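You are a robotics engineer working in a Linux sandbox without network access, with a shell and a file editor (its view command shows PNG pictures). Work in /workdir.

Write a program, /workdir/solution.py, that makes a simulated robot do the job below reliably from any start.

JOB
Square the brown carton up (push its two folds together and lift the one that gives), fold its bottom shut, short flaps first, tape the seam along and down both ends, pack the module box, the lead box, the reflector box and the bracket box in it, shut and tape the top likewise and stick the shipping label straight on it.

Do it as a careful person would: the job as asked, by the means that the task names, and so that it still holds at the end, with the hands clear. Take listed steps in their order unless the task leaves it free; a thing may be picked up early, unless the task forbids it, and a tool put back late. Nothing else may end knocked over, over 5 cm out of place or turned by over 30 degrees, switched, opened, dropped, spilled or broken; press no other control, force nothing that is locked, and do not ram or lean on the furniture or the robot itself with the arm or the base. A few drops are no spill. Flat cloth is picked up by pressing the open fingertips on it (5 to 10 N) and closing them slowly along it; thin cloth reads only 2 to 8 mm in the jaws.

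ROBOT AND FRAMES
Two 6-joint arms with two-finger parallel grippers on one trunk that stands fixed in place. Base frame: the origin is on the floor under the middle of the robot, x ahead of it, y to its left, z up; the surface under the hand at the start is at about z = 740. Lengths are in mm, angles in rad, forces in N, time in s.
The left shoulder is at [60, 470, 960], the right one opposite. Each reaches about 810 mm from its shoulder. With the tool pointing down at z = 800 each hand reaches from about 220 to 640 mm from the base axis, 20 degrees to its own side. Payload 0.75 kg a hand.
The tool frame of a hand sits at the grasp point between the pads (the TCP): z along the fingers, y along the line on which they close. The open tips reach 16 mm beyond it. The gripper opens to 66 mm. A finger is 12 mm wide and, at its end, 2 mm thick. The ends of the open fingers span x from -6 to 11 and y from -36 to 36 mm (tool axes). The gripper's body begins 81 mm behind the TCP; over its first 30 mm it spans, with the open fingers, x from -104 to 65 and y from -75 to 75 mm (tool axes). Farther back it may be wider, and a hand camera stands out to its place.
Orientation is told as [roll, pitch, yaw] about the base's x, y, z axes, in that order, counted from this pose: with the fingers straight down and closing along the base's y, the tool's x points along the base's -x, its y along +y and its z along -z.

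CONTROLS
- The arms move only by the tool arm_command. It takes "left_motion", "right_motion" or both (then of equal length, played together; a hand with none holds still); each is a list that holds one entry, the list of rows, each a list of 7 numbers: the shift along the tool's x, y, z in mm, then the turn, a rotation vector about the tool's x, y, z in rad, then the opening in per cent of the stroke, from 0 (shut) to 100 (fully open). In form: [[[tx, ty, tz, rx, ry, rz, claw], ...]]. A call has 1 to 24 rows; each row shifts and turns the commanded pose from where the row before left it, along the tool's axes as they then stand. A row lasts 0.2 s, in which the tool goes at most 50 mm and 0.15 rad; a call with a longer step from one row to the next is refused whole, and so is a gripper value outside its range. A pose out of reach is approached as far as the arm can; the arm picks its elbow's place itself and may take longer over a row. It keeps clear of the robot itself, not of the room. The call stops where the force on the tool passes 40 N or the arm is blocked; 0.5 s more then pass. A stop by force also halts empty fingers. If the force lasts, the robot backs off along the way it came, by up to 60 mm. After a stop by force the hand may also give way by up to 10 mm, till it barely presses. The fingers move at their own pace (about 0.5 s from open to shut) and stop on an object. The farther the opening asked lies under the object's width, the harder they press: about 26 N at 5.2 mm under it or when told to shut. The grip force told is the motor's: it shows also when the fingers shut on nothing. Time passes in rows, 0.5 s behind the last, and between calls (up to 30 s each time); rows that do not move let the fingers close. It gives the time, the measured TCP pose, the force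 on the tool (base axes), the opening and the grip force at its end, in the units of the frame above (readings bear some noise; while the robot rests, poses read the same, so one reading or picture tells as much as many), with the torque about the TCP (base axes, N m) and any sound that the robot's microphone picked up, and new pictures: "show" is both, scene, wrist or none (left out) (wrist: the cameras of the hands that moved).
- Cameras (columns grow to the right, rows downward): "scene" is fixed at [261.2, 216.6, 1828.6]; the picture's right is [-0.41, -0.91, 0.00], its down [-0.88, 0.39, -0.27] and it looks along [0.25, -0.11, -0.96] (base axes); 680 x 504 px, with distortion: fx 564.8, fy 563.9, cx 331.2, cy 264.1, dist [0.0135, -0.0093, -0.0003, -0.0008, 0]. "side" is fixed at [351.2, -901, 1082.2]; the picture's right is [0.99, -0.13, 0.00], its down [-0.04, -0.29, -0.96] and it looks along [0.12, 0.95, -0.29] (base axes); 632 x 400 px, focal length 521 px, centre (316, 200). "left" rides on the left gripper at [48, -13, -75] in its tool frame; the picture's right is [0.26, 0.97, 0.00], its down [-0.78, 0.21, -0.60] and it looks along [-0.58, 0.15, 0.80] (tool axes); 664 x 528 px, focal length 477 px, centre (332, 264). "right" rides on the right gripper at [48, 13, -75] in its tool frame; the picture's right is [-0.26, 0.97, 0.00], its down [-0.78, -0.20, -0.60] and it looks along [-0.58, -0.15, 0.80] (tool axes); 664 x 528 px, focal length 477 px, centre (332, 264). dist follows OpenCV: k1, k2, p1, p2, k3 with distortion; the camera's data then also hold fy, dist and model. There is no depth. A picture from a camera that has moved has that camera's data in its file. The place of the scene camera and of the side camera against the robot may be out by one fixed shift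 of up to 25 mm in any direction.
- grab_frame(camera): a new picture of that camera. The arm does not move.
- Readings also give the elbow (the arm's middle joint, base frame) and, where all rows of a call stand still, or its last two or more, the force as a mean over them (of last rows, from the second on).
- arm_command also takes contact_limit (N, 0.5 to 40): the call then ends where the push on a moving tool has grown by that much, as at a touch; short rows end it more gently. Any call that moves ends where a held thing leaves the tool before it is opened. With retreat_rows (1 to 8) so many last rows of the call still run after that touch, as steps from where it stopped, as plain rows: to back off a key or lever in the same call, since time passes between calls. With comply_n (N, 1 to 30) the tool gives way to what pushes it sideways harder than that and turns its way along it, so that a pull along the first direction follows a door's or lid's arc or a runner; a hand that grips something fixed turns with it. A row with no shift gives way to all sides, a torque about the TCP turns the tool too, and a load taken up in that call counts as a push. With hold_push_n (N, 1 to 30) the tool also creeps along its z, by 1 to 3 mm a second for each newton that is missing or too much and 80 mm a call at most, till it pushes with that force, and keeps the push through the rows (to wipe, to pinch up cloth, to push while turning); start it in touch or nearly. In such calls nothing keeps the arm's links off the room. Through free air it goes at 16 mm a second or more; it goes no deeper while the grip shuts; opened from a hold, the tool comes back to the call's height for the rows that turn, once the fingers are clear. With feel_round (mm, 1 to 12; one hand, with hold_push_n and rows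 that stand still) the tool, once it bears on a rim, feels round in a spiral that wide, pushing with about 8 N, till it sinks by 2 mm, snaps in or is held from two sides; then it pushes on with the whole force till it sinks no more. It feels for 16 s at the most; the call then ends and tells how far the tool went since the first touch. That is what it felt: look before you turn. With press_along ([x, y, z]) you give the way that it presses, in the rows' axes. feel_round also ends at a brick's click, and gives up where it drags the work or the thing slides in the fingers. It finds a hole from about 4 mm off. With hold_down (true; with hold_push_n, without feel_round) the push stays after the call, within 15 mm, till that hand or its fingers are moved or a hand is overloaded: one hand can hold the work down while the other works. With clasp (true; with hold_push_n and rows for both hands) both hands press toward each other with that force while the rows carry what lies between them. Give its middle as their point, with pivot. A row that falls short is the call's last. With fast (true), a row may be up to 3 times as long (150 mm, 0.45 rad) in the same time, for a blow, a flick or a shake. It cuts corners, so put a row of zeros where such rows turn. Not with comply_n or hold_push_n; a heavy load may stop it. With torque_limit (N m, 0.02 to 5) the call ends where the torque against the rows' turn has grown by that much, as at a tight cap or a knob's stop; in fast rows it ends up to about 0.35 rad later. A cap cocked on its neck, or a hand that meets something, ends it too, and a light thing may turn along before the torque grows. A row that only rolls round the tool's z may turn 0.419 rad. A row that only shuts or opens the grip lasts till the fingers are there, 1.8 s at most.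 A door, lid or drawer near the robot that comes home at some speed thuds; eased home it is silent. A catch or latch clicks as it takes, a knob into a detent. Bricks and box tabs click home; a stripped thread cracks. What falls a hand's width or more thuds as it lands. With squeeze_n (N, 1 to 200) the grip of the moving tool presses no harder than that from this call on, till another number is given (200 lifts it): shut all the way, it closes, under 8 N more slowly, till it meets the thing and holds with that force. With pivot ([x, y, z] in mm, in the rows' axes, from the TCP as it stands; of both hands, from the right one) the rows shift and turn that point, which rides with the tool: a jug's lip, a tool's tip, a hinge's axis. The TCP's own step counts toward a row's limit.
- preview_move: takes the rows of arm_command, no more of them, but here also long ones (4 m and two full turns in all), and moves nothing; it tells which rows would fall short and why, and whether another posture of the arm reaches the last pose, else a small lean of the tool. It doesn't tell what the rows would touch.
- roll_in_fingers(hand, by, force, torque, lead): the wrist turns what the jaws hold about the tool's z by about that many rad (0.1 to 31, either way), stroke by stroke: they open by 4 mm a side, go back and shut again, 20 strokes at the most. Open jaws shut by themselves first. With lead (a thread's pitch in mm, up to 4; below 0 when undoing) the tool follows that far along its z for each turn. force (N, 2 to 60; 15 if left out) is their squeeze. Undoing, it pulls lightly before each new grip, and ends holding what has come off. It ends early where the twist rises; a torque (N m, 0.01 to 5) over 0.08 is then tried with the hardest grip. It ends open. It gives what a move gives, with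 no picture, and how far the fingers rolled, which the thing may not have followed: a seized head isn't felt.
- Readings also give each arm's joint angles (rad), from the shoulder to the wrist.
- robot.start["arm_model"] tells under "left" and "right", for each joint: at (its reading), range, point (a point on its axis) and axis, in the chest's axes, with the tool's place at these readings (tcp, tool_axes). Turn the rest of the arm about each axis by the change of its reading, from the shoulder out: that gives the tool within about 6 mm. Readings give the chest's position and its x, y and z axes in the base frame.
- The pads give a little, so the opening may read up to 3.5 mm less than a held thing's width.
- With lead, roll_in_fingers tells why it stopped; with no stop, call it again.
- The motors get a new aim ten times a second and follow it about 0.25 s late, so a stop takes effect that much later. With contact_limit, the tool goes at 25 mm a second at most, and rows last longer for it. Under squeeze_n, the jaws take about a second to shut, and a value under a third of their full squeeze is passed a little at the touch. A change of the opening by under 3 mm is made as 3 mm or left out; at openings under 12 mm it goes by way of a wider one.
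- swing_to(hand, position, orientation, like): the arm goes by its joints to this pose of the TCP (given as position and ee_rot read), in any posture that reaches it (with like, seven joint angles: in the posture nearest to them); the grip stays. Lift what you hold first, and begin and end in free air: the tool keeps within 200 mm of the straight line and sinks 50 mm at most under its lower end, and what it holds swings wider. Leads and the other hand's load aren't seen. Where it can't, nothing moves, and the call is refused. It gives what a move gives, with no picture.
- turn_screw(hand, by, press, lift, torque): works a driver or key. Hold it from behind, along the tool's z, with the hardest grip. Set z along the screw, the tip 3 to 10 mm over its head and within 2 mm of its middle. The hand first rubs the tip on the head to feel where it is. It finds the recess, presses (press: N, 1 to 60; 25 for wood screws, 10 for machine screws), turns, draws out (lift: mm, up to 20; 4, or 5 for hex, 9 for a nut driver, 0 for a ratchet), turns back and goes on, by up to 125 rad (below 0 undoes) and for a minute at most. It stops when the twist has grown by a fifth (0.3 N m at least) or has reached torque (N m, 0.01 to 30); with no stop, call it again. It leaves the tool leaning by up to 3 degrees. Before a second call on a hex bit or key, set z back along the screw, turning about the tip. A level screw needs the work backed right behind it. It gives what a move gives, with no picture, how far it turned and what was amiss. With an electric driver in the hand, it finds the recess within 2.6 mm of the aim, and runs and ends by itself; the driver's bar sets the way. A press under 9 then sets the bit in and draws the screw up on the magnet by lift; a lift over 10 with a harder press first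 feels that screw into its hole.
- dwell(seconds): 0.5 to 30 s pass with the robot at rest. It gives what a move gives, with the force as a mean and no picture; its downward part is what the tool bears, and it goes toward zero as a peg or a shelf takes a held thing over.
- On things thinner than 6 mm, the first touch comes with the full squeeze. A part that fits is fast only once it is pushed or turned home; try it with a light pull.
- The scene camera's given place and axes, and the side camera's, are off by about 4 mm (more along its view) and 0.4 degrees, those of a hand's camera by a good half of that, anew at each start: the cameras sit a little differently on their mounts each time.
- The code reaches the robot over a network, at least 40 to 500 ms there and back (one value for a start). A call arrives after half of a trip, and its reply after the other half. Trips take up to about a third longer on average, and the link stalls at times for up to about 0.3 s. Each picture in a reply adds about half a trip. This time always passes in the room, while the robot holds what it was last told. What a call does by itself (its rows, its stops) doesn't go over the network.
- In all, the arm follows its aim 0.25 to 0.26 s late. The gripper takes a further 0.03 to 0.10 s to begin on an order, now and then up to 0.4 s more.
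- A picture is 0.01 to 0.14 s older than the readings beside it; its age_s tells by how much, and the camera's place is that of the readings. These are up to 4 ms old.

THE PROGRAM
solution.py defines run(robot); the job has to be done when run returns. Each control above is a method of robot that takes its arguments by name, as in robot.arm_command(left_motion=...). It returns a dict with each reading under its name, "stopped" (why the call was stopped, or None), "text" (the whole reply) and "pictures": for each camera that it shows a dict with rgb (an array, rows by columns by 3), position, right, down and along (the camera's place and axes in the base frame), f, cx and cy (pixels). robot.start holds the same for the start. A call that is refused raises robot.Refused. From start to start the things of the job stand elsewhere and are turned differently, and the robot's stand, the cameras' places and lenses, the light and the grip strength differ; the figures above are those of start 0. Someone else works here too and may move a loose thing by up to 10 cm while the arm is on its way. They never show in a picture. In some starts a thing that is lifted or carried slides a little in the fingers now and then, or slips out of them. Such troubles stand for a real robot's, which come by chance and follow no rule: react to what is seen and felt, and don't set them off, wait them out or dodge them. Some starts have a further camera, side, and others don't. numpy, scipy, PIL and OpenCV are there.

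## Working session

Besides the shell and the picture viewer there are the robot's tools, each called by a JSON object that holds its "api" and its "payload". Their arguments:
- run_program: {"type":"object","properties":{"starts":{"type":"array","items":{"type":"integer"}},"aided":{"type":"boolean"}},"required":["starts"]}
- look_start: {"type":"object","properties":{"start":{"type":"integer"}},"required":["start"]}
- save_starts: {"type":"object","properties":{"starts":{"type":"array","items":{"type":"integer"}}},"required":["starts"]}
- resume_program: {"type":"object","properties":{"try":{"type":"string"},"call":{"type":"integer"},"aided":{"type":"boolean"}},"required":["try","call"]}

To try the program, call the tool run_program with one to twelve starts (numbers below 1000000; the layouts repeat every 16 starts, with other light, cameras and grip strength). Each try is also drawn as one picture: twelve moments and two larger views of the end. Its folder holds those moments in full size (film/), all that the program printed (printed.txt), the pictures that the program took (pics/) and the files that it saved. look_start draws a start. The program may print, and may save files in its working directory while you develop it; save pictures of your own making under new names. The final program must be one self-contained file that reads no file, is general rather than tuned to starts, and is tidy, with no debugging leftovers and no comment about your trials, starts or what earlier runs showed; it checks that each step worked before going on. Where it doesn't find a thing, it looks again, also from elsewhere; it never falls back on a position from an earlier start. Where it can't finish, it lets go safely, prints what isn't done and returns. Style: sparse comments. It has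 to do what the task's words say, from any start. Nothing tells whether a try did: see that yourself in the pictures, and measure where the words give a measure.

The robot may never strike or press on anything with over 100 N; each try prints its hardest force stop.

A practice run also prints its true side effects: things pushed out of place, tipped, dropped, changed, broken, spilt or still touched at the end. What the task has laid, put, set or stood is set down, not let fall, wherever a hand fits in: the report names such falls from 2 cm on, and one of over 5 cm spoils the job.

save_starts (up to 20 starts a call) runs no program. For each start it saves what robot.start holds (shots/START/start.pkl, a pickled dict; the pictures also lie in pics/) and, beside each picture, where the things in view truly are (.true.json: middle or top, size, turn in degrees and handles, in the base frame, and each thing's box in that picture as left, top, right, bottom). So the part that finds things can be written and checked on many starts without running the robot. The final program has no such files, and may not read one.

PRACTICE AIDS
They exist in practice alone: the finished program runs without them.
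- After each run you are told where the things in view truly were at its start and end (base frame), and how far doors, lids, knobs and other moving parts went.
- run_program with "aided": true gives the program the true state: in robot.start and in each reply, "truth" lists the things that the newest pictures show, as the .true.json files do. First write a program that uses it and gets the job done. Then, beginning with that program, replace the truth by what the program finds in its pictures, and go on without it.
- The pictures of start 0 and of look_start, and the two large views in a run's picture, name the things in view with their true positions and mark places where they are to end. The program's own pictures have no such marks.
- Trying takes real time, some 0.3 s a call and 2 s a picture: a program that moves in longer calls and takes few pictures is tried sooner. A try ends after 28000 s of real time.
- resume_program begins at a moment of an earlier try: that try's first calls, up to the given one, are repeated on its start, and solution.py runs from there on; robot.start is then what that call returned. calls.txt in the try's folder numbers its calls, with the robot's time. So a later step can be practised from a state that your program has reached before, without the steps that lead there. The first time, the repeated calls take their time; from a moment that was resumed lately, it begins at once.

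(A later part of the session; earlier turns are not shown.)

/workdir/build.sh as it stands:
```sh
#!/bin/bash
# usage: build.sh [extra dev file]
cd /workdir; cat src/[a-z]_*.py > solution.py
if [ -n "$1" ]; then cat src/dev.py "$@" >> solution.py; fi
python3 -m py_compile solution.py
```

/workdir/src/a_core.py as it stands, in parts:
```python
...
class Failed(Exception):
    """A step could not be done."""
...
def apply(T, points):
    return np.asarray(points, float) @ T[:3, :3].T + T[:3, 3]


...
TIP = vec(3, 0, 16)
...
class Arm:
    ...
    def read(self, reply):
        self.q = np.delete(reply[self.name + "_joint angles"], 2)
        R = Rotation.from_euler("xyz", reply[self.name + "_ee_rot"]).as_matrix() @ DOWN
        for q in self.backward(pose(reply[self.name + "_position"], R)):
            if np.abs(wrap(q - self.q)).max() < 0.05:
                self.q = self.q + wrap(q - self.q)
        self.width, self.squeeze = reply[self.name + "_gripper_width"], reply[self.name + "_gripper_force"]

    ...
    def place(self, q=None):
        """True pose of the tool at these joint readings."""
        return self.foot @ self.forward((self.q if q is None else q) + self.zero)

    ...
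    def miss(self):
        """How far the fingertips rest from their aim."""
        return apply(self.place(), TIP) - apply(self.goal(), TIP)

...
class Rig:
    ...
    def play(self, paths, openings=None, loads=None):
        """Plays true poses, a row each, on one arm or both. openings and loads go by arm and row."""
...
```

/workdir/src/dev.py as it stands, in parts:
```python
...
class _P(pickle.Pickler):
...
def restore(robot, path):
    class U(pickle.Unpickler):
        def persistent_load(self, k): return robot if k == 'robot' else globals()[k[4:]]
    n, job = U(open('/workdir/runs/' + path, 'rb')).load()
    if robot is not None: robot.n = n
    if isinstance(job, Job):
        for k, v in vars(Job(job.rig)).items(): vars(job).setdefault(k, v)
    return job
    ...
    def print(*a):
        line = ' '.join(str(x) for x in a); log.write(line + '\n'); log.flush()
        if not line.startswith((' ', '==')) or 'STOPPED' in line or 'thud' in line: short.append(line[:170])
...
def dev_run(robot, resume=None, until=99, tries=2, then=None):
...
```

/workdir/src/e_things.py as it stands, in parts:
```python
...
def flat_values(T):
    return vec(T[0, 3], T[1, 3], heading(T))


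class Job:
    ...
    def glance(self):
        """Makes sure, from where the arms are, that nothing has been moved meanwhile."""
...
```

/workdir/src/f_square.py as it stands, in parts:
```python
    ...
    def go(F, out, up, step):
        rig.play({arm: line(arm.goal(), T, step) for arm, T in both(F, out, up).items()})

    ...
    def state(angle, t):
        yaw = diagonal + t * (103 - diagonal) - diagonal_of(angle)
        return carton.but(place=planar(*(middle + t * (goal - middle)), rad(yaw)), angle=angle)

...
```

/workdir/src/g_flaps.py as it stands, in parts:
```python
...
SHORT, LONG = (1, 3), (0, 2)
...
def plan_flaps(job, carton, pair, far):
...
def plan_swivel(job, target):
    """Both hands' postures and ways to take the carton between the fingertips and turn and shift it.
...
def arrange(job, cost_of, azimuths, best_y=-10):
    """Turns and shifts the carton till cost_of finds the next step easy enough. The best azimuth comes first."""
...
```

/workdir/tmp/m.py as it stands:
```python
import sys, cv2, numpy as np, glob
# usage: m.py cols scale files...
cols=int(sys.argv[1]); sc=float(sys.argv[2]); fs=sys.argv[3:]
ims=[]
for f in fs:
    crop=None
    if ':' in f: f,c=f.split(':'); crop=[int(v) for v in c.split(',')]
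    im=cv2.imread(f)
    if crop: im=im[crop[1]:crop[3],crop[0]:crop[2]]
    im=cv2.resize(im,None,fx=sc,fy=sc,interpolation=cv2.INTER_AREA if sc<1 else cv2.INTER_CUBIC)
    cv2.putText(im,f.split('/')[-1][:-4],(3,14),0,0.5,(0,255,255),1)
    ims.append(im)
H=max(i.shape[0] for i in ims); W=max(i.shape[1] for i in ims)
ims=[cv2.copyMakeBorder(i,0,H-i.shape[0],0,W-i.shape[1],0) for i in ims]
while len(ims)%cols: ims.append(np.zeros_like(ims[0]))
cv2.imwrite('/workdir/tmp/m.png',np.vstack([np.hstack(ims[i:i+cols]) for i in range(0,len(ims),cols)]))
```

```bash
cd /workdir; cat src/g_flaps.py; grep -n "^def " src/f_square.py; sed -n '/^def squeeze/,$p' src/f_square.py
```

```text
# ---------------------------------------------------------------- flaps, and turning the carton

SHORT, LONG = (1, 3), (0, 2)
HAND_BUT_TIPS = np.vstack([BODY, finger_points(0, 25)])


def sides_for(rig, carton, pair):
    """Gives each arm the one of two opposite sides that lies toward it."""
    return dict(zip(rig.arms, sorted(pair, key=lambda k: -carton.wall(k)[1, 3])))


def choose_pair(job, options, points, solids, enough=20.0):
    """Chooses for both arms from options(arm), so that the hands also keep clear of each other."""
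    for first in (job.rig.right, job.rig.left):
        second = job.rig.other(first)
        try:
            (poses, tag), posture = choose(first, [(c, P, (P, tag)) for c, P, tag in options(first)], points, solids, enough)
            moving = [hand_solids(T, 0) for T in poses]
            return {first: (tag, posture), second: choose(second, options(second), points, solids, enough, moving)}
        except Failed:
            continue
    raise Failed("the two hands find no way to get there together")


def on_flap(carton, k, fold, grasp, out=0.0):
    """Shut fingertips on the outer face of a flap. grasp: the hand's turn from square on, its tilt, its closing line."""
    turn, tilt, across = grasp
    wall, flap = carton.wall(k), carton.flap(k, fold)
    tilt = np.interp(fold, [-60, -10, 90, 140], [84, tilt, tilt, 12 + abs(turn) / 5])
    R = wall[:3, :3] @ tool_axes(lean(turn, tilt), across)
    return touch(apply(flap, (-CARD_THICK / 2, 0, np.interp(fold, [90, 140], [56, 51]))), -flap[:3, 0], R, out)


def fold_reached(carton, k, arm):
    x, _, z = apply(inv(carton.flap(k, 0)) @ arm.place(), TIP)
    return np.degrees(np.arctan2(x, z)) + 4


def plan_flaps(job, carton, pair, far):
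    sides = sides_for(job.rig, carton, pair)
    first = min(carton.long if pair == LONG else carton.short, 0.0) - 4
    beside = carton.but(level=carton.level - 10).panels(20, LONG) * (pair == SHORT)

    def options(arm):
        found = []
        for turn in (0, 25, -25, 50, -50):
            for tilt in (32, 45):
                for across in (EX, -EX, EY, -EY):
                    grasp = (turn, tilt, across)
                    poses = [on_flap(carton, sides[arm], first, grasp, 25)]
                    poses += [on_flap(carton, sides[arm], fold, grasp) for fold in np.linspace(first, far, 7)]
                    found.append((abs(turn) / 50 + (pair == LONG) * (abs(across[0]) + (45 - tilt) / 40), poses, grasp))
        return found

    return sides, first, choose_pair(job, options, HAND_BUT_TIPS, job.solids() + beside + carton.panels()[::2] + [TOP], 14)


def fold_flaps(job, pair, far, seconds):
    """Pushes two opposite flaps in to `far` degrees at once and holds them there, so that the creases set."""
    rig, carton = job.rig, job.carton
    sides, first, plans = plan_flaps(job, carton, pair, far)
    for arm, (_, posture) in plans.items():
        job.go(arm, posture, 0)
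    job.glance()

    def push(steps, forces):
        rig.play({arm: [on_flap(carton, k, fold, plans[arm][0], out) for fold, out, _ in steps] for arm, k in sides.items()},
                 loads={arm: [[(-carton.flap(k, fold)[:3, 0] * forces[arm] * share, TIP)] for fold, _, share in steps]
                        for arm, k in sides.items()})

    forces = dict.fromkeys(rig.arms, 6.0 if pair == LONG else 4.0)
    push([(first, out, 0) for out in (18, 12, 6, 2)], forces)
    for begin, end in zip((first, 36, 70), (36, 70, far)):
        push([(fold, 0, np.interp(fold, [first + 4, first + 30], [0, 1])) for fold in np.linspace(begin, end, 3 + int((end - begin) / 5))], forces)
        more = dict(forces)
        for _ in range(5):
            behind = [arm for arm, k in sides.items() if fold_reached(carton, k, arm) < end - (4 if end == far else 12)]
            if not behind:
                break
            more.update({arm: more[arm] + 3 for arm in behind})
            push([(end, 0, 1)] * 2, more)
    reached = min(fold_reached(carton, k, arm) for arm, k in sides.items())
    rig.wait(seconds)
    rest = 88.0 if pair == SHORT else 52.0
    push([(fold, 0, 0) for fold in np.arange(far - 3, rest - 30, -6)] + [(rest - 30, 15, 0), (rest - 30, 35, 0)], forces)
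    check(reached > far - 14, "the flaps do not go down")
    job.carton = carton.but(angle=90.0, **{"short" if pair == SHORT else "long": rest})


def fold_short_flaps(job):
    job.survey()
    arrange(job, lambda carton: plan_flaps(job, carton, SHORT, 138.0) and 0, (-55, -70, -42, 70, -90))
    fold_flaps(job, SHORT, 138.0, 180)


def fold_long_flaps(job):
    job.survey(wanted=["tape gun"])
    arrange(job, lambda carton: taping_cost(job, carton), (-28, -36, -20, -44))
    fold_flaps(job, LONG, 91.0, 120)


def spread_flaps(job):
    """Bends the long top flaps outward, to let a hand in."""
    rig = job.rig
    job.survey(free=("long",))
    carton = job.carton
    sides = sides_for(rig, carton, LONG)

    def hand(arm, fold, out, up, grasp):
        flap = carton.flap(sides[arm], fold)
        R = carton.wall(sides[arm])[:3, :3] @ tool_axes(lean(*grasp), -EY)
        return shifted(touch(apply(flap, (CARD_THICK / 2, 0, 60)), flap[:3, 0], R, out), up * EZ)

    first = min(carton.long, 0.0)
    steps = [(first, 17, up) for up in (50, 36, 24, 12, 0)] + [(first, out, 0) for out in (13, 9)]
    steps += [(fold, np.interp(fold, [-30, 0], [0, 7]), 0) for fold in np.linspace(first - 4, -96, 22)]
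    steps += [(-96, 0, 0)] * 40 + [(fold, 3, 0) for fold in range(-90, -41, 8)] + [(-40, 8, up) for up in (10, 30, 50)]
    plans = choose_pair(job, lambda arm: [(abs(turn) / 60 + tilt / 30, [hand(arm, *step, (turn, tilt)) for step in steps[:30:4]], (turn, tilt))
                                          for turn in (0, 50, -50) for tilt in (10, 16, 22)], SHUT_HAND, job.solids(), 12)
    for arm, (_, posture) in plans.items():
        job.go(arm, posture, 0)
    job.glance()
    job.carton = carton.but(long=-50.0)
    rig.play({arm: [hand(arm, *step, plans[arm][0]) for step in steps] for arm in rig.arms},
             loads={arm: [[(carton.flap(k, fold)[:3, 0] * np.interp(n, [7, 11, 68, 69], [0, 5, 5, 0]), TIP)]
                          for n, (fold, _, _) in enumerate(steps)] for arm, k in sides.items()})
    job.survey(free=("long",))
    check(job.carton.long < -38, "the top flaps do not stay spread")


def sweep_room(job, places):
    """The least room that the carton's walls have at these places."""
    corners = [job.carton.corner(k) for k in range(5)]
    rim = np.vstack([np.linspace(a, b, 12) for a, b in zip(corners, corners[1:])])
    return room(places, np.vstack([rim + z * EZ for z in (10, 70)]), job.solids()) - CARD_THICK


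def plan_swivel(job, target):
    """Both hands' postures and ways to take the carton between the fingertips and turn and shift it.
    Spread flaps are pinched instead of the walls beneath them."""
    carton, here = job.carton, job.carton.place
    turn = wrap(heading(target) - heading(here), np.pi)
    turn += np.pi * (turn < -rad(75))
    steps = [(0, out) for out in (35, 27, 19, 12, 7, 3, 0, -2, -4, -5, -5, -5)]
    steps += [(t, -5) for t in np.linspace(0, 1, 6 + int(abs(turn) * 9 + apart(here, target)[0] / 12))]
    steps += [(1, out) for out in (-5, -5, -5, 0, 5, 15, 25, 35)]
    keys = steps[:1] + [(t, 0) for t in np.linspace(0, 1, 5)] + steps[-1:]
    placed = {t: carton.but(place=planar(*blend(here, target, t)[:2, 3], heading(here) + t * turn)) for t, _ in keys + steps}
    check(sweep_room(job, [placed[t].place for t, _ in steps[11:-7]]) > 0, "there is no room to turn the carton")

    def plan(pair):
        pinched = pair == LONG and carton.long < -20
        frames = {arm: {t: placed[t].flap(k, carton.long) if pinched else placed[t].wall(k) for t in placed}
                  for arm, k in sides_for(job.rig, placed[0.5], pair).items()}

        def hand(arm, t, out, first, last, tilt, roll):
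            F, swerve = frames[arm][t], first + t * (last - first)
            if pinched:
                return F @ tip_at((0, 0, FLAP - 17 + out), rot_x(rad(swerve)) @ stance(90, 0, roll))
            return touch(apply(F, (-CARD_THICK / 2, 0, carton.level - 30)), -F[:3, 0], F[:3, :3] @ stance(swerve, tilt, roll), out)

        grasps = [(a, b, tilt, roll) for a in (-40, -20, 0, 20, 40) for b in (-40, -20, 0, 20, 40)
                  for tilt in (58, 42)[:2 - pinched] for roll in (0, 180)]
        plans = choose_pair(job, lambda arm: [((abs(g[0]) + abs(g[1]) + abs(58 - g[2])) / 90, [hand(arm, *key, *g) for key in keys], g)
                                              for g in grasps], OPEN_HAND if pinched else SHUT_HAND, job.solids() + [TOP])
        openings = [34 * pinched * (not 8 <= k < len(steps) - 8) for k in range(1, len(steps))]
        return 0, (openings, {arm: (posture, [hand(arm, *step, *grasp) for step in steps[1:]])
                              for arm, (grasp, posture) in plans.items()})

    return cheapest(plan, [(abs(placed[0.5].wall(pair[0])[0, 0]), pair) for pair in (LONG, SHORT)])


def swivel(job, target):
    openings, plans = plan_swivel(job, target)
    for arm, (posture, _) in plans.items():
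        job.go(arm, posture, openings[0])
    job.glance()
    job.carton = job.carton.but(place=target)
    job.rig.play({arm: way for arm, (_, way) in plans.items()}, dict.fromkeys(plans, openings))


def arrange(job, cost_of, azimuths, best_y=-10):
    """Turns and shifts the carton till cost_of finds the next step easy enough. The best azimuth comes first."""
    def plan(place):
        cost = cost_of(job.carton.but(place=place))
        plan_swivel(job, place)
        return cost, (cost, place)

    def search(job):
        candidates = []
        for k, azimuth in enumerate(azimuths):
            for x in np.arange(max(345, job.edge + 85), 441, 18):
                for y in range(-130, 111, 24):
                    place = planar(x, y, rad(azimuth))
                    spare = sweep_room(job, [place])
                    if spare > 8:
                        candidates.append((0.35 * k + abs(x - 395) / 50 + abs(y - best_y) / 90 + max(0.0, 1 - spare / 50) ** 2, place))
        return cheapest(plan, candidates, 120)

    for limit in (1.5, 2.5, 4):
        try:
            if job.carton.place[0, 3] > job.edge + 62 and cost_of(job.carton) < limit:
                return
        except Failed:
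            pass
        swivel(job, with_room(job, search)[1])
        job.survey()
    cost_of(job.carton)


def plan_flip(job, carton):
    """Both hands' ways to clasp the carton by its long walls, lift it, turn it end over end and set it down."""
    place = carton.facing_away().place
    rising = [(z, 0, np.interp(z, [RIM_X, 215], [20, 0])) for z in np.linspace(RIM_X, 215, 12)]
    heights = [*np.linspace(215, 70, 16), *np.arange(66, UPRIGHT - HEIGHT / 2 - 2, -4)]
    sinking = [(z, np.pi, np.interp(z, [100, 200], [-36, 0])) for z in heights]
    steps = ([(*rising[0], out) for out in (30, 22, 14, 8, 3, 0, -2, -4)]
             + [(*step, -4) for step in rising + [(215, a, 0) for a in np.linspace(0, np.pi, 32)] + sinking]
             + [(*sinking[-1], out) for out in (-4, 0, 6, 16, 30)])
    check(place[0, 3] < job.board[0, 3] - 140, "the carton stands too near the board")

    def hand(arm, sense, roll, z, turn, tilt, out):
        R = stance(-90 * arm.side, 90 - tilt, roll)
        return place @ pose(z * EZ, rot_y(sense * turn)) @ touch(arm.side * (WIDTH / 2 + CARD_THICK) * EY, arm.side * EY, R, out)

    def plan(sense):
        rated = {arm: rate(arm, [(0, [hand(arm, sense, roll, *step) for step in steps[::5] + steps[-1:]], roll) for roll in (0, 180)],
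                           OPEN_HAND, job.solids() + [TOP]) for arm in job.rig.arms}
        cost = sum(cost for cost, _, _ in rated.values()) / 3
        return cost, (cost, {arm: (posture, [hand(arm, sense, roll, *step) for step in steps],
                                   [[(place[:3, 1] * arm.side * 6 * (out < -3), TIP)] for *_, out in steps])
                             for arm, (_, roll, posture) in rated.items()})

    return cheapest(plan, [(0, 1), (0, -1)])


def turn_over(job):
    """Either way up the carton has the same outline; the tape tells which side is on top."""
    job.survey()
    if seam_taped(job) > 0.5:
        arrange(job, lambda carton: plan_flip(job, carton)[0], (-10, 5, -22), 35)
        _, plans = plan_flip(job, job.carton)
        for arm, (posture, _, _) in plans.items():
            job.go(arm, posture, 56)
        job.glance()
        job.rig.play({arm: plan[1] for arm, plan in plans.items()}, loads={arm: plan[2] for arm, plan in plans.items()})
        job.survey()
        check(seam_taped(job) < 0.5, "the carton is not turned over")
    job.carton = Carton(job.carton.place, UPRIGHT)
8:def lower_finger(azimuth, tilt, up, opening):
13:def held_at(frame, point, finger):
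17:def tip_of(arm, frame, finger):
21:def feel_table(rig, frame, spots):
32:def right_fold(angle):
36:def under_fold(x, angle):
42:def plan_fold_grip(job, arm, frames):
55:def plan_pin(job, F):
66:def plan_lift(job, F):
79:def plan_stand(job, lying):
105:def plan_flat_place(job):
131:def slide_flat(job):
159:def pin_flap(rig, F, finger, table):
176:def lift_fold(job):
221:def open_flat(job):
232:def stand_up(job):
252:def diagonal_of(angle):
257:def squeeze(job, far):
303:def make_square(job):
def squeeze(job, far):
    """Takes the standing carton's two folds between open fingers and pushes them together to this angle."""
    rig, carton = job.rig, job.carton
    middle, first = carton.place[:2, 3], carton.angle
    diagonal = (np.degrees(heading(carton.place)) + diagonal_of(first)) % 180
    goal = vec(max(400.0, job.edge + 100), middle[1])

    def state(angle, t):
        yaw = diagonal + t * (103 - diagonal) - diagonal_of(angle)
        return carton.but(place=planar(*(middle + t * (goal - middle)), rad(yaw)), angle=angle)

    def hand(arm, angle, t, out, opening, tilt, roll):
        now, half = state(angle, t), rad(angle / 2)
        inward = 180 + angle / 2
        depth = opening / 2 / np.tan(half) - CARD_THICK / np.sin(half) - 2.5 - out
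        point = now.corner(0) + depth * lean(inward, 90) + 160 * EZ
        return now.place @ pose(R=rot_z(np.pi * (arm.side < 0))) @ tip_at(point, stance(inward, tilt, roll))

    def snug(angle):
        """Fingers set wide would wedge a sharp fold shut."""
        return np.clip(4 * round(6 * np.tan(rad(angle / 2))), 16, 40)

    closing = [(first, 0, out, snug(first)) for out in (28, 21, 14, 8, 4, 4, 4, 4, 0)]
    pushing = [(angle, t, 0, snug(angle)) for t, angle in np.linspace((0, first), (1, far), 22)[1:]]
    easing = [(angle, 1, 0, 40) for angle in (far, *np.arange(far, 80, -4))] + [(82, 1, 20, 40), (82, 1, 45, 40)]
    holds = {}
    for arm in rig.arms:
        keys = [(first, 0, 36, snug(first))] + pushing[::4] + easing[-1:]
        options = [(abs(tilt - 65) / 20 + (roll == 0) / 4, [hand(arm, *key, tilt, roll) for key in keys], (tilt, roll))
                   for tilt in (65, 55) for roll in (180, 0)]
        holds[arm], posture = choose(arm, options, OPEN_HAND, job.solids())
        job.go(arm, posture, 44)
    job.glance()
    job.carton = state(90.0, 1)
    steps = closing + pushing + easing
    ways = {arm: [hand(arm, *step, *holds[arm]) for step in steps] for arm in rig.arms}
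    openings = [44] * 5 + [step[3] for step in steps[5:]]
    for k in (0, *range(len(closing), len(closing + pushing) + 1, 3)):
        rows = slice(k, {0: len(closing), len(closing + pushing): None}.get(k, k + 3))
        try:
            rig.play({arm: way[rows] for arm, way in ways.items()}, dict.fromkeys(rig.arms, openings[rows]))
        except Failed as stop:
            # A fold that widens comes loose in the fingers.
            check("left the tool" in str(stop), stop)


def make_square(job):
    """Over-bends the creases, further each time, till the carton stays square."""
    far = 125.0
    job.survey(job.carton, job.carton.but(angle=60.0), free=("angle",))
    for _ in range(4):
        if job.carton.angle > 88:
            break
        squeeze(job, far)
        job.survey(free=("angle",))
        far = min(134.0, far + 90.5 - job.carton.angle)
    check(abs(job.carton.angle - 90) < 6, "the carton does not stay square")
```

```bash
cd /workdir; for s in 16 17 18 20 21 23 25 27 28 31; do echo "--- $s"; sed -n '/ck_03/,/ck_05/p' runs/106_start$s/log.txt | grep -v "ck_0[35]" | grep -E "glance|ck_04" | cut -c1-100 | sed 's/axis.*\] th/th/' | tr '\n' ';'; echo; done; ls runs/106_start26/pics | grep png | awk -F_ '$1>200 && $1<310' | tr '\n' ' '; sed -n '195,232p' runs/106_start26/calls.txt | cut -c1-150
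```

```text
--- 16
  glance [160] | true [428.  71. 866.] az 87 th 55 ;  glance [181] | true [394.  74. 866.] az 64 th 87 ;== ck_04_make_square: call 195 t 353 cpu 34;  glance [204] | true [406.  74. 866.] az 67 th 94 ;
--- 17
  glance [125] | true [422. 102. 866.] az 88 th 55 ;  glance [146] | true [395. 105. 866.] az 64 th 87 ;== ck_04_make_square: call 160 t 240 cpu 16;  glance [169] | true [406. 104. 866.] az 67 th 93 ;
--- 18
  glance [140] | true [412.  90. 866.] az 88 th 54 ;  glance [161] | true [395.  90. 866.] az 70 th 87 ;== ck_04_make_square: call 175 t 316 cpu 11;  glance [184] | true [393.  90. 866.] az 67 th 92 ;
--- 20
  glance [140] | true [420.  49. 866.] az 88 th 54 ;  glance [161] | true [398.  48. 866.] az 61 th 86 ;== ck_04_make_square: call 175 t 262 cpu 18;  glance [184] | true [402.  48. 866.] az 68 th 92 ;
--- 21
  glance [189] | true [415. 120. 866.] az 88 th 56 ;== ck_04_make_square: call 203 t 346 cpu 16;  glance [212] | true [405. 120. 866.] az 68 th 89 ;
--- 23
  glance [140] | true [421. -12. 866.] az 88 th 50 ;  glance [163] | true [400. -14. 866.] az 70 th 88 ;== ck_04_make_square: call 178 t 337 cpu 12;  glance [188] | true [399. -14. 866.] az 67 th 94 ;
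--- 25
  glance [138] | true [425.  22. 866.] az 88 th 51 ;  glance [159] | true [403.  23. 866.] az 69 th 88 ;== ck_04_make_square: call 173 t 255 cpu 16;  glance [182] | true [404.  23. 866.] az 67 th 93 ;
--- 27
  glance [197] | true [416.  19. 866.] az 88 th 55 ;  glance [220] | true [399.  18. 866.] az 70 th 87 ;== ck_04_make_square: call 235 t 362 cpu 21;  glance [244] | true [398.  18. 866.] az 68 th 92 ;
--- 28
  glance [177] | true [423.  42. 866.] az 88 th 50 ;== ck_04_make_square: call 191 t 370 cpu 20;  glance [200] | true [398.  40. 866.] az 69 th 89 ;
--- 31
  glance [140] | true [429.  33. 866.] az 87 th 49 ;  glance [161] | true [405.  34. 866.] az 70 th 87 ;== ck_04_make_square: call 175 t 260 cpu 15;  glance [184] | true [404.  36. 866.] az 67 th 92 ;
205_scene.png 221_scene.png 222_scene.png 230_scene.png 240_scene.png 246_left.png 256_right.png 269_scene.png 277_scene.png 283_left.png 293_right.png 304_scene.png 195 351.5 s swing_to
196 353.1 s arm_command
197 354.8 s swing_to
198 356.4 s swing_to
199 358.0 s swing_to
200 358.4 s grab_frame
201 364.0 s arm_command
202 369.1 s arm_command
203 370.8 s swing_to
204 372.5 s swing_to
205 374.2 s swing_to
206 375.9 s swing_to
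207 377.8 s swing_to
208 379.6 s swing_to
209 379.9 s grab_frame
210 383.0 s arm_command
211 384.7 s swing_to
212 386.3 s swing_to
213 388.0 s swing_to
214 389.4 s dwell
215 389.7 s grab_frame
216 392.4 s swing_to
217 394.1 s swing_to
218 395.7 s swing_to
219 397.6 s arm_command
220 399.3 s swing_to
221 401.1 s swing_to
222 402.8 s swing_to
223 404.1 s dwell
224 404.4 s grab_frame
225 407.3 s swing_to
226 409.1 s swing_to
227 410.8 s swing_to
228 413.4 s arm_command
229 415.3 s swing_to
230 417.1 s swing_to
231 419.0 s arm_command
232 420.9 s swing_to
```

```bash
cd /workdir; ls runs/106_start26/film | head -20 | tr '\n' ' '; P=runs/106_start26/pics; python3 tmp/m.py 4 1.3 $P/221_scene.png:150,60,500,400 $P/222_scene.png:150,60,500,400 $P/230_scene.png:150,60,500,400 $P/240_scene.png:150,60,500,400 $P/269_scene.png:150,60,500,400 $P/277_scene.png:150,60,500,400 runs/106_start24/pics/$(ls runs/106_start24/pics | grep scene.png | awk -F_ '$1>205' | head -2 | tail -1):150,60,500,400 runs/106_start24/pics/$(ls runs/106_start24/pics | grep scene.png | awk -F_ '$1>205' | head -3 | tail -1):150,60,500,400
```

```text
00_0s.png 01_47s.png 02_78s.png 03_106s.png 04_155s.png 05_230s.png 06_274s.png 07_345s.png 08_401s.png 09_469s.png 10_541s.png 11_602s.png 
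```

View /workdir/tmp/m.png

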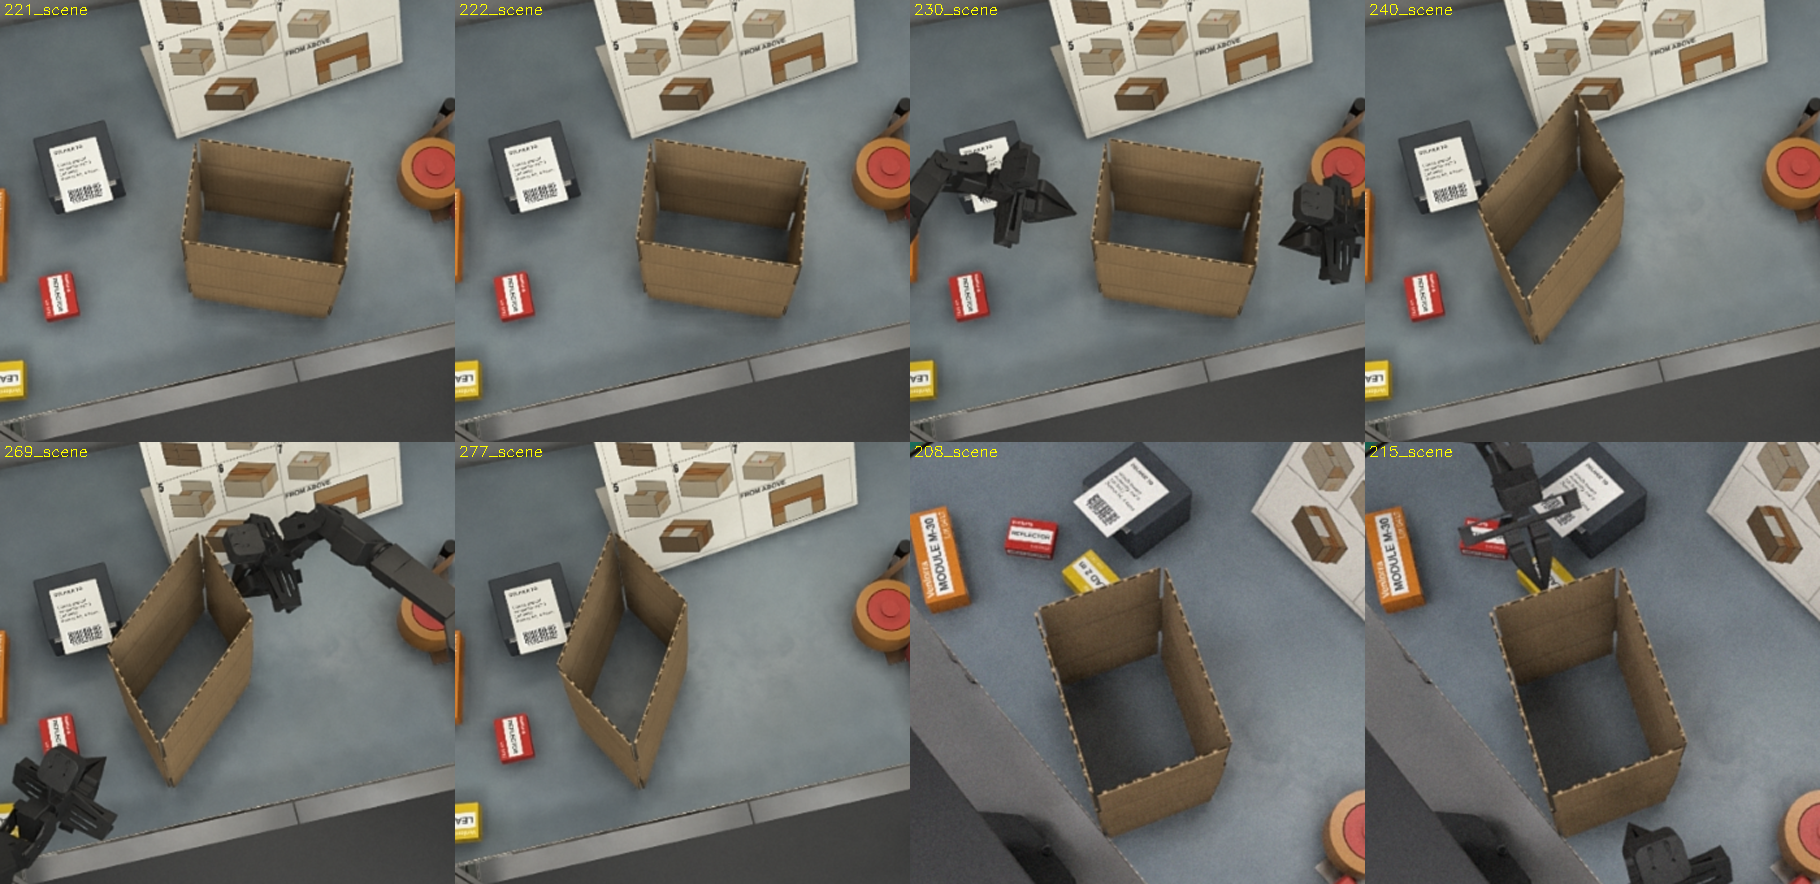

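```bash
cd /workdir; cat > tmp/t.py <<'E'
exec(open('/workdir/tmp/lib.py').read())
class Stop(Exception): pass
def swivel(job,target):
    openings,plans=plan_swivel(job,target)
    print(' here',flat_values(job.carton.place)*(1,1,57.3),'target',flat_values(target)*(1,1,57.3),'board',flat_values(job.board)*(1,1,57.3))
    for arm,(q,way) in plans.items():
        for T in (way[10],way[len(way)//2],way[-8]):
            tip=apply(T,TIP); print('   ',arm.name,'tip',tip,'z',T[:3,2]*100,'y',T[:3,1]*100,'wrist dist',np.linalg.norm(apply(T,(0,0,-200))-arm.shoulder).round())
    print('  n',len(way))
    raise Stop
for s in (24,26,23,25):
    job=restore(None,f'106_start{s}/ck_04_make_square.pkl'); print(s)
    try: arrange(job, lambda carton: plan_flaps(job, carton, SHORT, 138.0) and 0, (-55, -70, -42, 70, -90))
    except Stop: pass
E
python3 tmp/t.py; cat src/a_core.py | sed -n '95,377p'
```

```text
24
 here [400.2 -98.2  67.9] target [391. -10. -55.] board [ 769.2 -140.7   -0.2]
    right tip [ 358.3 -201.6  887. ] z [ 26.9  80.4 -53. ] y [-94.8  31.7   0. ] wrist dist 263.0
    right tip [ 401.  -171.9  887. ] z [ -8.8  84.3 -53. ] y [-99.5 -10.4   0. ] wrist dist 381.0
    right tip [ 455.1 -101.3  887. ] z [-52.9  66.3 -53. ] y [-78.2 -62.4   0. ] wrist dist 558.0
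    left tip [442.    5.2 887. ] z [-26.9 -80.4 -53. ] y [ 94.8 -31.7   0. ] wrist dist 530.0
    left tip [391.5  51.4 887. ] z [ -3.9 -84.7 -53. ] y [99.9 -4.5 -0. ] wrist dist 417.0
    left tip [326.6  81.8 887. ] z [ 27.  -80.4 -53. ] y [94.8 31.9 -0. ] wrist dist 304.0
  n 41
26
 here [ 399.5 -106.5   67.2] target [399. -10. -55.] board [ 675.  -224.2    8.5]
    right tip [ 356.  -210.7  887. ] z [ 21.5  63.4 -74.3] y [-94.7  32.2   0. ] wrist dist 294.0
    right tip [ 406.3 -175.3  887. ] z [ -8.7  66.3 -74.3] y [-99.1 -13.    0. ] wrist dist 406.0
    right tip [ 463.9 -102.3  887. ] z [-42.1  52.  -74.3] y [-77.7 -62.9   0. ] wrist dist 564.0
    left tip [442.5  -3.6 887. ] z [-27.3 -80.3 -53. ] y [ 94.7 -32.2   0. ] wrist dist 536.0
    left tip [392.3  49.  887. ] z [ -2.4 -84.8 -53. ] y [100.   -2.8  -0. ] wrist dist 416.0
    left tip [334.5  81.8 887. ] z [ 27.6 -80.2 -53. ] y [94.6 32.6 -0. ] wrist dist 309.0
  n 42
23
25


def blend(A, B, t):
    turn = to_rotvec(A[:3, :3].T @ B[:3, :3])
    return pose(A[:3, 3] + t * (B[:3, 3] - A[:3, 3]), A[:3, :3] @ from_rotvec(t * turn))


def apart(A, B):
    return np.linalg.norm(A[:3, 3] - B[:3, 3]), np.linalg.norm(to_rotvec(A[:3, :3].T @ B[:3, :3]))


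def tool_axes(along, across):
    """Tool orientation with the fingers along `along`, closing as near along `across` as can be."""
    z = unit(along)
    x = unit(np.cross(across, z))
    return np.column_stack([x, np.cross(z, x), z])


def line(A, B, step=20.0, turn=0.09):
    """Poses from A (left out) to B."""
    d, a = apart(A, B)
    n = max(1, int(np.ceil(max(d / step, a / turn))))
    return [blend(A, B, (k + 1) / n) for k in range(n)]


def through(poses, step=20.0, turn=0.09):
    return [T for A, B in zip(poses, poses[1:]) for T in line(A, B, step, turn)]


# ---------------------------------------------------------------- arms

UPPER, FORE, HAND, CRANK = 305.9, 300.0, 199.7, 0.1974
LOW = vec(-3.054, -1.815, 0.035, -3.054, -1.832, -3.054)
HIGH = vec(3.054, 1.221, 3.106, 3.054, 2.199, 3.054)
STROKE = 66.0
TIP = vec(3, 0, 16)
# mass (kg) of upper arm, forearm, wrist and hand
MASSES = (0.8, 0.85, 0.15, 0.75)
# joint stiffness in N m per rad
STIFFNESS = vec(155, 210, 300, 80, 120, 30)


def margin(q):
    return min((q - LOW).min(), (HIGH - q).min())


class Arm:
    """Kinematics of one arm, its calibration, and what it was last told."""

    def __init__(self, name, start):
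        self.name = name
        self.side = 1 if name == "left" else -1
        model = start["arm_model"][name]
        self.shoulder = vec(*model["point"][1]) + start["chest position"]
        self.calibrate(np.zeros(18))
        self.read(start)
        self.q = np.delete(model["at"], 2)
        self.aim, self.way, self.trim = self.q.copy(), np.zeros(6), np.zeros(6)
        self.told = self.forward(self.q)
        self.claw = 100.0
        self.load = []
        self.carried = np.zeros((0, 3))
        self.mount = inv(self.told) @ camera_pose(start["pictures"][name])

    def calibrate(self, x):
        """x: joint zeros, shift and turn of the arm's foot, shift and turn of its camera."""
        self.zero = x[:6]
        self.foot = pose(self.shoulder + x[6:9], from_rotvec(x[9:12])) @ pose(-self.shoulder)
        self.lens = pose(x[12:15], from_rotvec(x[15:18]))

    def read(self, reply):
        self.q = np.delete(reply[self.name + "_joint angles"], 2)
        R = Rotation.from_euler("xyz", reply[self.name + "_ee_rot"]).as_matrix() @ DOWN
        for q in self.backward(pose(reply[self.name + "_position"], R)):
            if np.abs(wrap(q - self.q)).max() < 0.05:
                self.q = self.q + wrap(q - self.q)
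        self.width, self.squeeze = reply[self.name + "_gripper_width"], reply[self.name + "_gripper_force"]

    def links(self, q):
        """Joint axes, elbow, wrist and tool orientation of the nominal arm."""
        m = -self.side
        A = rot_z(m * q[0])
        B = A @ rot_y(q[1] + q[2])
        C = B @ rot_z(m * q[3])
        R = C @ rot_y(q[4]) @ rot_z(m * q[5])
        elbow = self.shoulder + UPPER * (A @ rot_y(q[1] + CRANK))[:, 2]
        axes = np.array([m * EZ, A[:, 1], A[:, 1], m * B[:, 2], C[:, 1], m * R[:, 2]])
        return axes, elbow, elbow + FORE * B[:, 2], R

    def forward(self, q):
        _, _, wrist, R = self.links(q)
        return pose(wrist + HAND * R[:, 2], R)

    def backward(self, T):
        m = -self.side
        d = T[:3, 3] - HAND * T[:3, 2] - self.shoulder
        c = (d @ d - UPPER ** 2 - FORE ** 2) / (2 * UPPER * FORE)
        if abs(c) > 1:
            return []
        bend = np.arccos(c)
        lean = np.arctan2(np.hypot(d[0], d[1]), d[2]) - np.arctan2(FORE * np.sin(bend), UPPER + FORE * c)
        yaw = np.arctan2(d[1], d[0])
        M = (rot_z(yaw) @ rot_y(lean + bend)).T @ T[:3, :3]
        return [vec(m * yaw, lean - CRANK, bend + CRANK, m * np.arctan2(s * M[1, 2], s * M[0, 2]),
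                    s * np.arccos(np.clip(M[2, 2], -1, 1)), m * np.arctan2(s * M[2, 1], -s * M[2, 0]))
                for s in (1, -1)]

    def place(self, q=None):
        """True pose of the tool at these joint readings."""
        return self.foot @ self.forward((self.q if q is None else q) + self.zero)

    def goal(self):
        return self.place(self.aim)

    def miss(self):
        """How far the fingertips rest from their aim."""
        return apply(self.place(), TIP) - apply(self.goal(), TIP)

    def postures(self, T):
        return [q - self.zero for q in self.backward(inv(self.foot) @ T)]

    def solve(self, T, near):
        """The joint readings for a true pose that go on from `near`; None if out of reach."""
        found = [near + wrap(q - near) for q in self.postures(T)]
        if not found:
            return None
        q = min(found, key=lambda q: np.abs(q - near).sum())
        # At the wrist's dead point the forearm need not roll.
        roll = (q[3] - near[3]) * (abs(q[4]) < 0.05)
        return q + (0, 0, 0, -roll, q[4] * (np.cos(roll) - 1), roll)

    def torque(self, q, force, point, first=5):
        """Joint torques (N m) from a force at a point carried by joint `first`."""
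        axes, elbow, wrist, _ = self.links(q)
        centres = np.array([self.shoulder, self.shoulder, elbow, wrist, wrist, wrist])
        t = (axes * np.cross(point - centres, force)).sum(1) / 1000
        t[first + 1:] = 0
        return t

    def lag(self, q, way):
        """How far each joint rests from its command, by gravity and by friction against `way`."""
        _, elbow, wrist, R = self.links(q)
        centres = (0.3 * self.shoulder + 0.7 * elbow, 0.4 * elbow + 0.6 * wrist,
                   wrist + 40 * R[:, 2], wrist + R @ (-12, 0, 100))
        t = sum(self.torque(q, -9.81 * m * EZ, c, j) for m, c, j in zip(MASSES, centres, (1, 2, 4, 5)))
        sag = vec(0, 0.23 + 0.145 * t[1], 0.25, 0.57 * t[3], 0.47 * t[4], 0)
        return rad(sag - way * vec(0.19, 0.51 + 0.078 * t[1], 0.52, 0.2, 0.25, 0.22))

    def command_for(self, q, load=()):
        """Takes q as the next aim and gives the angles to tell; a load is (force, point in the tool)."""
        self.way = np.clip(self.way + (q - self.aim) / rad(0.07), -1, 1)
        self.aim = q
        T = self.forward(q)
        bend = sum(self.torque(q, f, apply(T, p)) for f, p in (*self.load, *load)) / STIFFNESS
        told = q - self.lag(q, self.way) - bend + self.trim
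        return np.clip(told, LOW + vec(0, 0, CRANK + 0.03, 0, 0, 0), HIGH)


def camera_pose(picture):
    return pose(picture["position"], Rotation.from_matrix(
        np.column_stack([picture["right"], picture["down"], picture["along"]])).as_matrix())


class Rig:
    """Moves the arms along true poses and takes calibrated pictures."""

    def __init__(self, robot):
        self.robot = robot
        self.left, self.right = Arm("left", robot.start), Arm("right", robot.start)
        self.arms = (self.left, self.right)
        self.scene_error = np.zeros(6)
        self.white = {}
        self.heard = ""

    def call(self, name, **arguments):
        reply = getattr(self.robot, name)(**arguments)
        self.heard += " ".join(row for row in reply["text"].splitlines() if row.startswith("heard"))
        if "left_position" in reply:
            for arm in self.arms:
                arm.read(reply)
        return reply

    def other(self, arm):
        return self.right if arm is self.left else self.left

    def swing(self, arm, q):
        """A move through free air to these joint readings; False if the robot refuses it."""
        before = arm.aim, arm.way, arm.trim
        arm.trim = np.zeros(6)
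        told = arm.command_for(q)
        T = arm.forward(told)
        try:
            reply = self.call("swing_to", hand=arm.name, position=T[:3, 3].tolist(),
                              orientation=Rotation.from_matrix(T[:3, :3] @ DOWN).as_euler("xyz").tolist(),
                              like=np.insert(told, 2, 0).tolist())
        except self.robot.Refused:
            arm.aim, arm.way, arm.trim = before
            return False
        arm.told = T
        if reply["stopped"]:
            self.resume(arm)
            raise Failed(reply["stopped"])
        return True

    def resume(self, arm):
        """After a stop, the command lies where the tool has got to."""
        arm.aim, arm.way, arm.trim = arm.q.copy(), np.zeros(6), np.zeros(6)
        arm.told = arm.forward(arm.q)

    def play(self, paths, openings=None, loads=None):
        """Plays true poses, a row each, on one arm or both. openings and loads go by arm and row."""
        n = max(len(path) for path in paths.values())
        told = {}
        for arm, path in paths.items():
            qs = [arm.aim]
            for T in list(path) + [path[-1]] * (n - len(path)):
                q = arm.solve(T, qs[-1])
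                if q is None or margin(q) < -0.03:
                    raise Failed(f"the {arm.name} hand cannot reach {T[:3, 3].round()}")
                qs.append(q)
            told[arm] = qs[1:]
        for arm, qs in told.items():
            extra = (loads or {}).get(arm, [()] * n)
            told[arm] = [arm.forward(arm.command_for(q, e)) for q, e in zip(qs, extra)]
        rows = {arm: [] for arm in paths}
        for k in range(n):
            steps = [apart(arm.told, told[arm][k]) for arm in paths]
            parts = max(1, int(np.ceil(max(max(d / 48, a / 0.145) for d, a in steps))))
            for arm in paths:
                begin = arm.told
                if openings:
                    arm.claw = float(min(100, 100 * openings[arm][k] / STROKE))
                for j in range(parts):
                    T = blend(begin, told[arm][k], (j + 1) / parts)
                    D = inv(arm.told) @ T
                    rows[arm].append([*D[:3, 3].tolist(), *to_rotvec(D[:3, :3]).tolist(), arm.claw])
                    arm.told = T
        total = len(next(iter(rows.values())))
        size = int(np.ceil(total / np.ceil(total / 24)))
        for k in range(0, total, size):
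            reply = self.call("arm_command", **{arm.name + "_motion": [r[k:k + size]] for arm, r in rows.items()})
            if reply["stopped"]:
                for arm in paths:
                    self.resume(arm)
                raise Failed(reply["stopped"])

    def move(self, arm, *poses, step=25.0, turn=0.1):
        self.play({arm: through([arm.goal(), *poses], step, turn)})

    def wait(self, seconds):
        for _ in range(int(np.ceil(seconds / 30))):
            self.call("dwell", seconds=min(seconds, 30))

    def grip(self, arm, opening):
        """Opens or shuts the fingers to so many mm and gives the width they come to."""
        arm.claw = float(np.clip(100 * opening / STROKE, 0, 100))
        self.call("arm_command", **{arm.name + "_motion": [[[0, 0, 0, 0, 0, 0, arm.claw]] * 3]})
        return arm.width

    def settle(self, *arms, within=1.5, rounds=3):
        """Trims the commands till the free arms rest on their aims."""
        for _ in range(rounds):
            off = [arm for arm in arms if apart(arm.place(), arm.goal())[0] > within]
            if not off:
                break
            for arm in off:
                error = arm.aim - arm.q
                arm.trim = arm.trim + np.clip(error, -0.06, 0.06) * np.abs(arm.way)
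                arm.way = np.where(np.abs(error) > rad(0.04), np.sign(error), arm.way)
            self.play({arm: [arm.goal()] for arm in off})

    def look(self, arm=None):
        """A picture from an arm's camera or, with no arm, from the scene camera."""
        name = arm.name if arm else "scene"
        picture = self.call("grab_frame", camera=name)["pictures"][name]
        view = View(picture, self.white.get(name), arm)
        if arm:
            view.q = arm.solve(arm.foot @ view.T @ inv(arm.mount), arm.q)
            view.q = arm.q if view.q is None else view.q + arm.zero
            view.T = arm.place(view.q) @ arm.lens @ arm.mount
        else:
            view.T = nudged(view.T, self.scene_error)
        return view
```

```bash
cd /workdir; cat > tmp/r.py <<'E'
def swivel(job, target):
    openings, plans = plan_swivel(job, target)
    for arm, (posture, _) in plans.items():
        job.go(arm, posture, openings[0])
    job.glance()
    n = len(openings)
    for k in range(0, n, 4):
        job.rig.play({arm: way[k:k + 4] for arm, (_, way) in plans.items()}, dict.fromkeys(plans, openings[k:k + 4]))
        for arm in job.rig.arms: print('   ', arm.name, apply(arm.place(), TIP), arm.miss(), RIG.robot.last[arm.name + '_contact_force'])
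        state(f'row {k + 4}', ('scene',))
    raise Failed('end')
def run(robot): dev_run(robot, '106_start26/ck_04_make_square.pkl', until=5, tries=1)
E
./build.sh tmp/r.py
```

```text
(no output)
```

{"api": "resume_program", "payload": {"try": "106_start26", "call": 191, "aided": true}}

```text
start 26: the program ran to its end; ended at 387 s after 34 calls; force stops 0; side effects: none; picture: runs/107_start26/film.png
truly, at the start (base frame, mm): brown carton middle [440.0, -5.0, 742.0], turned -77.0 degrees; module box middle [536.0, 323.0, 758.0], turned 170.0 degrees; brown carton inside top [397.0, -15.0, 818.0], turned -77.0 degrees; lead box middle [294.0, 340.0, 755.0], turned 82.0 degrees; reflector box middle [410.0, 228.0, 751.0], turned -180.0 degrees; bracket box middle [412.0, -549.0, 756.0], turned 47.0 degrees; shipping label middle [583.0, 154.0, 815.0], turned -86.0 degrees; brown carton back bottom flap middle [387.0, -171.0, 751.0], turned to 0.0 degrees (shut 90.0, open 0.0); brown carton right bottom flap middle [398.0, -204.0, 744.0], turned to -0.0 degrees (shut 90.0, open 0.0); brown carton front bottom flap middle [353.0, -24.0, 742.0], turned to 0.0 degrees (shut 90.0, open 0.0); brown carton back wall middle [473.0, -151.0, 751.0], turned to 178.0 degrees (shut 90.0, open 0.0); brown carton left bottom flap middle [349.0, 11.0, 748.0], turned to 0.0 degrees (shut 90.0, open 0.0); brown carton left wall middle [432.0, 30.0, 748.0], turned to 2.0 degrees (shut 90.0, open 0.0); brown carton back top flap middle [560.0, -131.0, 751.0], turned to 0.0 degrees (shut 90.0, open 0.0); brown carton right top flap middle [564.0, -166.0, 744.0], turned to -0.0 degrees (shut 90.0, open 0.0); brown carton left top flap middle [515.0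, 49.0, 748.0], turned to 0.0 degrees (shut 90.0, open 0.0)
truly, at the end (base frame, mm): brown carton middle [375.0, -11.0, 866.0], turned -50.0 degrees; module box middle [536.0, 323.0, 758.0], turned 170.0 degrees; brown carton inside top [434.0, 39.0, 911.0], turned -50.0 degrees; lead box middle [294.0, 340.0, 755.0], turned 82.0 degrees; reflector box middle [410.0, 228.0, 751.0], turned -180.0 degrees; bracket box middle [412.0, -549.0, 756.0], turned 47.0 degrees; shipping label middle [583.0, 154.0, 815.0], turned -86.0 degrees; brown carton right bottom flap middle [522.0, -86.0, 951.0], turned to 1.2 degrees (shut 90.0, open 0.0); brown carton left wall middle [380.0, 86.0, 866.0], turned to 56.8 degrees (shut 90.0, open 0.0); brown carton left bottom flap middle [380.0, 86.0, 951.0], turned to 0.2 degrees (shut 90.0, open 0.0); brown carton right wall middle [522.0, -86.0, 866.0], turned to 56.8 degrees (shut 90.0, open 0.0); brown carton left top flap middle [380.0, 86.0, 782.0], turned to 0.0 degrees (shut 90.0, open 0.0); brown carton front bottom flap middle [375.0, -11.0, 955.0], turned to 0.1 degrees (shut 90.0, open 0.0); brown carton back bottom flap middle [527.0, 10.0, 955.0], turned to -0.4 degrees (shut 90.0, open 0.0); brown carton front top flap middle [376.0, -10.0, 778.0], turned to 1.0 degrees (shut 90.0, open 0.0); brown carton back wall middle [527.0, 10.0, 866.0], turned to 123.2 degrees (shut 90.0, open 0.0)
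truly, parts that move: brown carton back bottom flap turns from 90 (shut) to 0 (open) degrees: 0 at the start, -7.5 to 0 on the way, -0.4 at the end; brown carton right bottom flap turns from 90 (shut) to 0 (open) degrees: -0 at the start, -0 to 5.2 on the way, 1.2 at the end; brown carton front bottom flap turns from 90 (shut) to 0 (open) degrees: 0 at the start, -0.5 to 0.1 on the way, 0.1 at the end; brown carton back wall turns from 90 (shut) to 0 (open) degrees: 178 at the start, 53.8 to 178 on the way, 123.2 at the end; brown carton left bottom flap turns from 90 (shut) to 0 (open) degrees: 0 at the start, 0 to 0.2 on the way, 0.2 at the end; brown carton left wall turns from 90 (shut) to 0 (open) degrees: 2 at the start, 2 to 126.2 on the way, 56.8 at the end; brown carton back top flap turns from 90 (shut) to 0 (open) degrees: 0 at the start, -0.3 to 1.4 on the way, -0 at the end; brown carton right top flap turns from 90 (shut) to 0 (open) degrees: -0 at the start, -0 to -0 on the way, -0 at the end
8 axis [   0    0 -100] th 93 
    left [445.7   7.1 887.3] [-0.6 -0.7  0.3] [-8.7, 6.0, 0.8]
    right [ 353.2 -222.9  887.3] [ 1.  -0.8  0.3] [-5.6, -3.8, 1.2]
row 4 [202] | true [ 398. -104.  866.] az 68 axis [   0    0 -100] th 93 
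    left [448.4   1.2 888.5] [5.6 3.9 1.5] [-8.5, 12.0, 3.1]
    right [ 356.6 -215.2  883.9] [ 0.9 -3.5 -3.1] [-7.8, -10.4, 1.3]
row 8 [204] | true [ 401. -102.  866.] az 67 axis [   0    0 -100] th 92 
    left [449.6   1.8 888.6] [7.1 5.5 1.6] [-7.4, 12.4, 2.0]
    right [ 357.  -214.4  884. ] [ 1.  -3.7 -3. ] [-6.7, -10.3, 1.0]
row 12 [206] | true [ 402. -101.  866.] az 67 axis [   0    0 -100] th 91 
    left [427.1  23.5 886.8] [ 4.2  3.3 -0.2] [10.6, -4.7, -2.6]
    right [ 374.9 -200.8  886.4] [-0.7 -1.4 -0.6] [-6.8, -3.0, 0.1]
row 16 [208] | true [412. -89. 866.] az 85 axis [   0    0 -100] th 74 
    left [402.2  40.6 886. ] [-0.4  0.3 -1. ] [8.4, -4.2, -4.4]
    right [ 395.5 -186.   886.5] [-0.5 -1.7 -0.5] [-8.0, -2.8, -0.1]
row 20 [210] | true [415. -73. 866.] az -83 axis [   0    0 -100] th 69 
    left [381.1  56.9 886.2] [-0.9  0.2 -0.8] [8.0, -4.2, -3.7]
    right [ 416.  -166.3  886.2] [-0.6 -0.9 -0.8] [-6.6, -4.3, 0.8]
row 24 [212] | true [424. -54. 866.] az -73 axis [   0    0 -100] th 67 
    left [361.   70.3 885.7] [-1.1  0.9 -1.3] [5.9, -4.4, -3.1]
    right [ 435.6 -144.1  887.3] [-0.9 -1.3  0.3] [-9.2, -4.9, -0.4]
row 28 [214] | true [434. -35. 866.] az -64 axis [   0    0 -100] th 63 
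    left [342.4  79.5 886. ] [-0.8  1.  -1. ] [6.7, -4.4, -4.5]
    right [ 455.1 -117.4  886.4] [-0.1 -0.7 -0.6] [-10.8, -6.5, 0.4]
row 32 [216] | true [446. -13. 866.] az -55 axis [   0    0 -100] th 58 
    left [333.3  82.9 886.1] [-1.3  1.1 -0.9] [5.5, -4.2, -5.3]
    right [ 463.5 -102.8  886.3] [-0.4 -0.5 -0.7] [-12.3, -7.6, -1.7]
row 36 [218] | true [451.  -0. 867.] az -50 axis [   0    0 -100] th 57 
    left [321.2  97.8 887.2] [-0.8  0.5  0.2] [5.6, -5.6, -3.2]
    right [ 475.5 -118.3  886.2] [-1.  -0.5 -0.8] [-13.4, -5.8, -1.0]
row 40 [220] | true [451.  -0. 866.] az -50 axis [   0    0 -100] th 57 
    left [308.9 112.9 887.2] [-0.5  0.1  0.2] [5.2, -5.2, -4.4]
    right [ 488.1 -133.6  886.2] [-0.9 -0.1 -0.8] [-14.6, -6.1, -0.1]
row 44 [222] | true [451.  -0. 866.] az -50 axis [   0    0 -100] th 57 
fold short flaps: end
GAVE UP Failed('end') ['fold_short_flaps:1923', 'arrange:2037', 'swivel:2914']
== ck_failed: call 223 t 386 cpu 3
end [225] | true [451.  -0. 866.] az -50 axis [   0    0 -100] th 57
```

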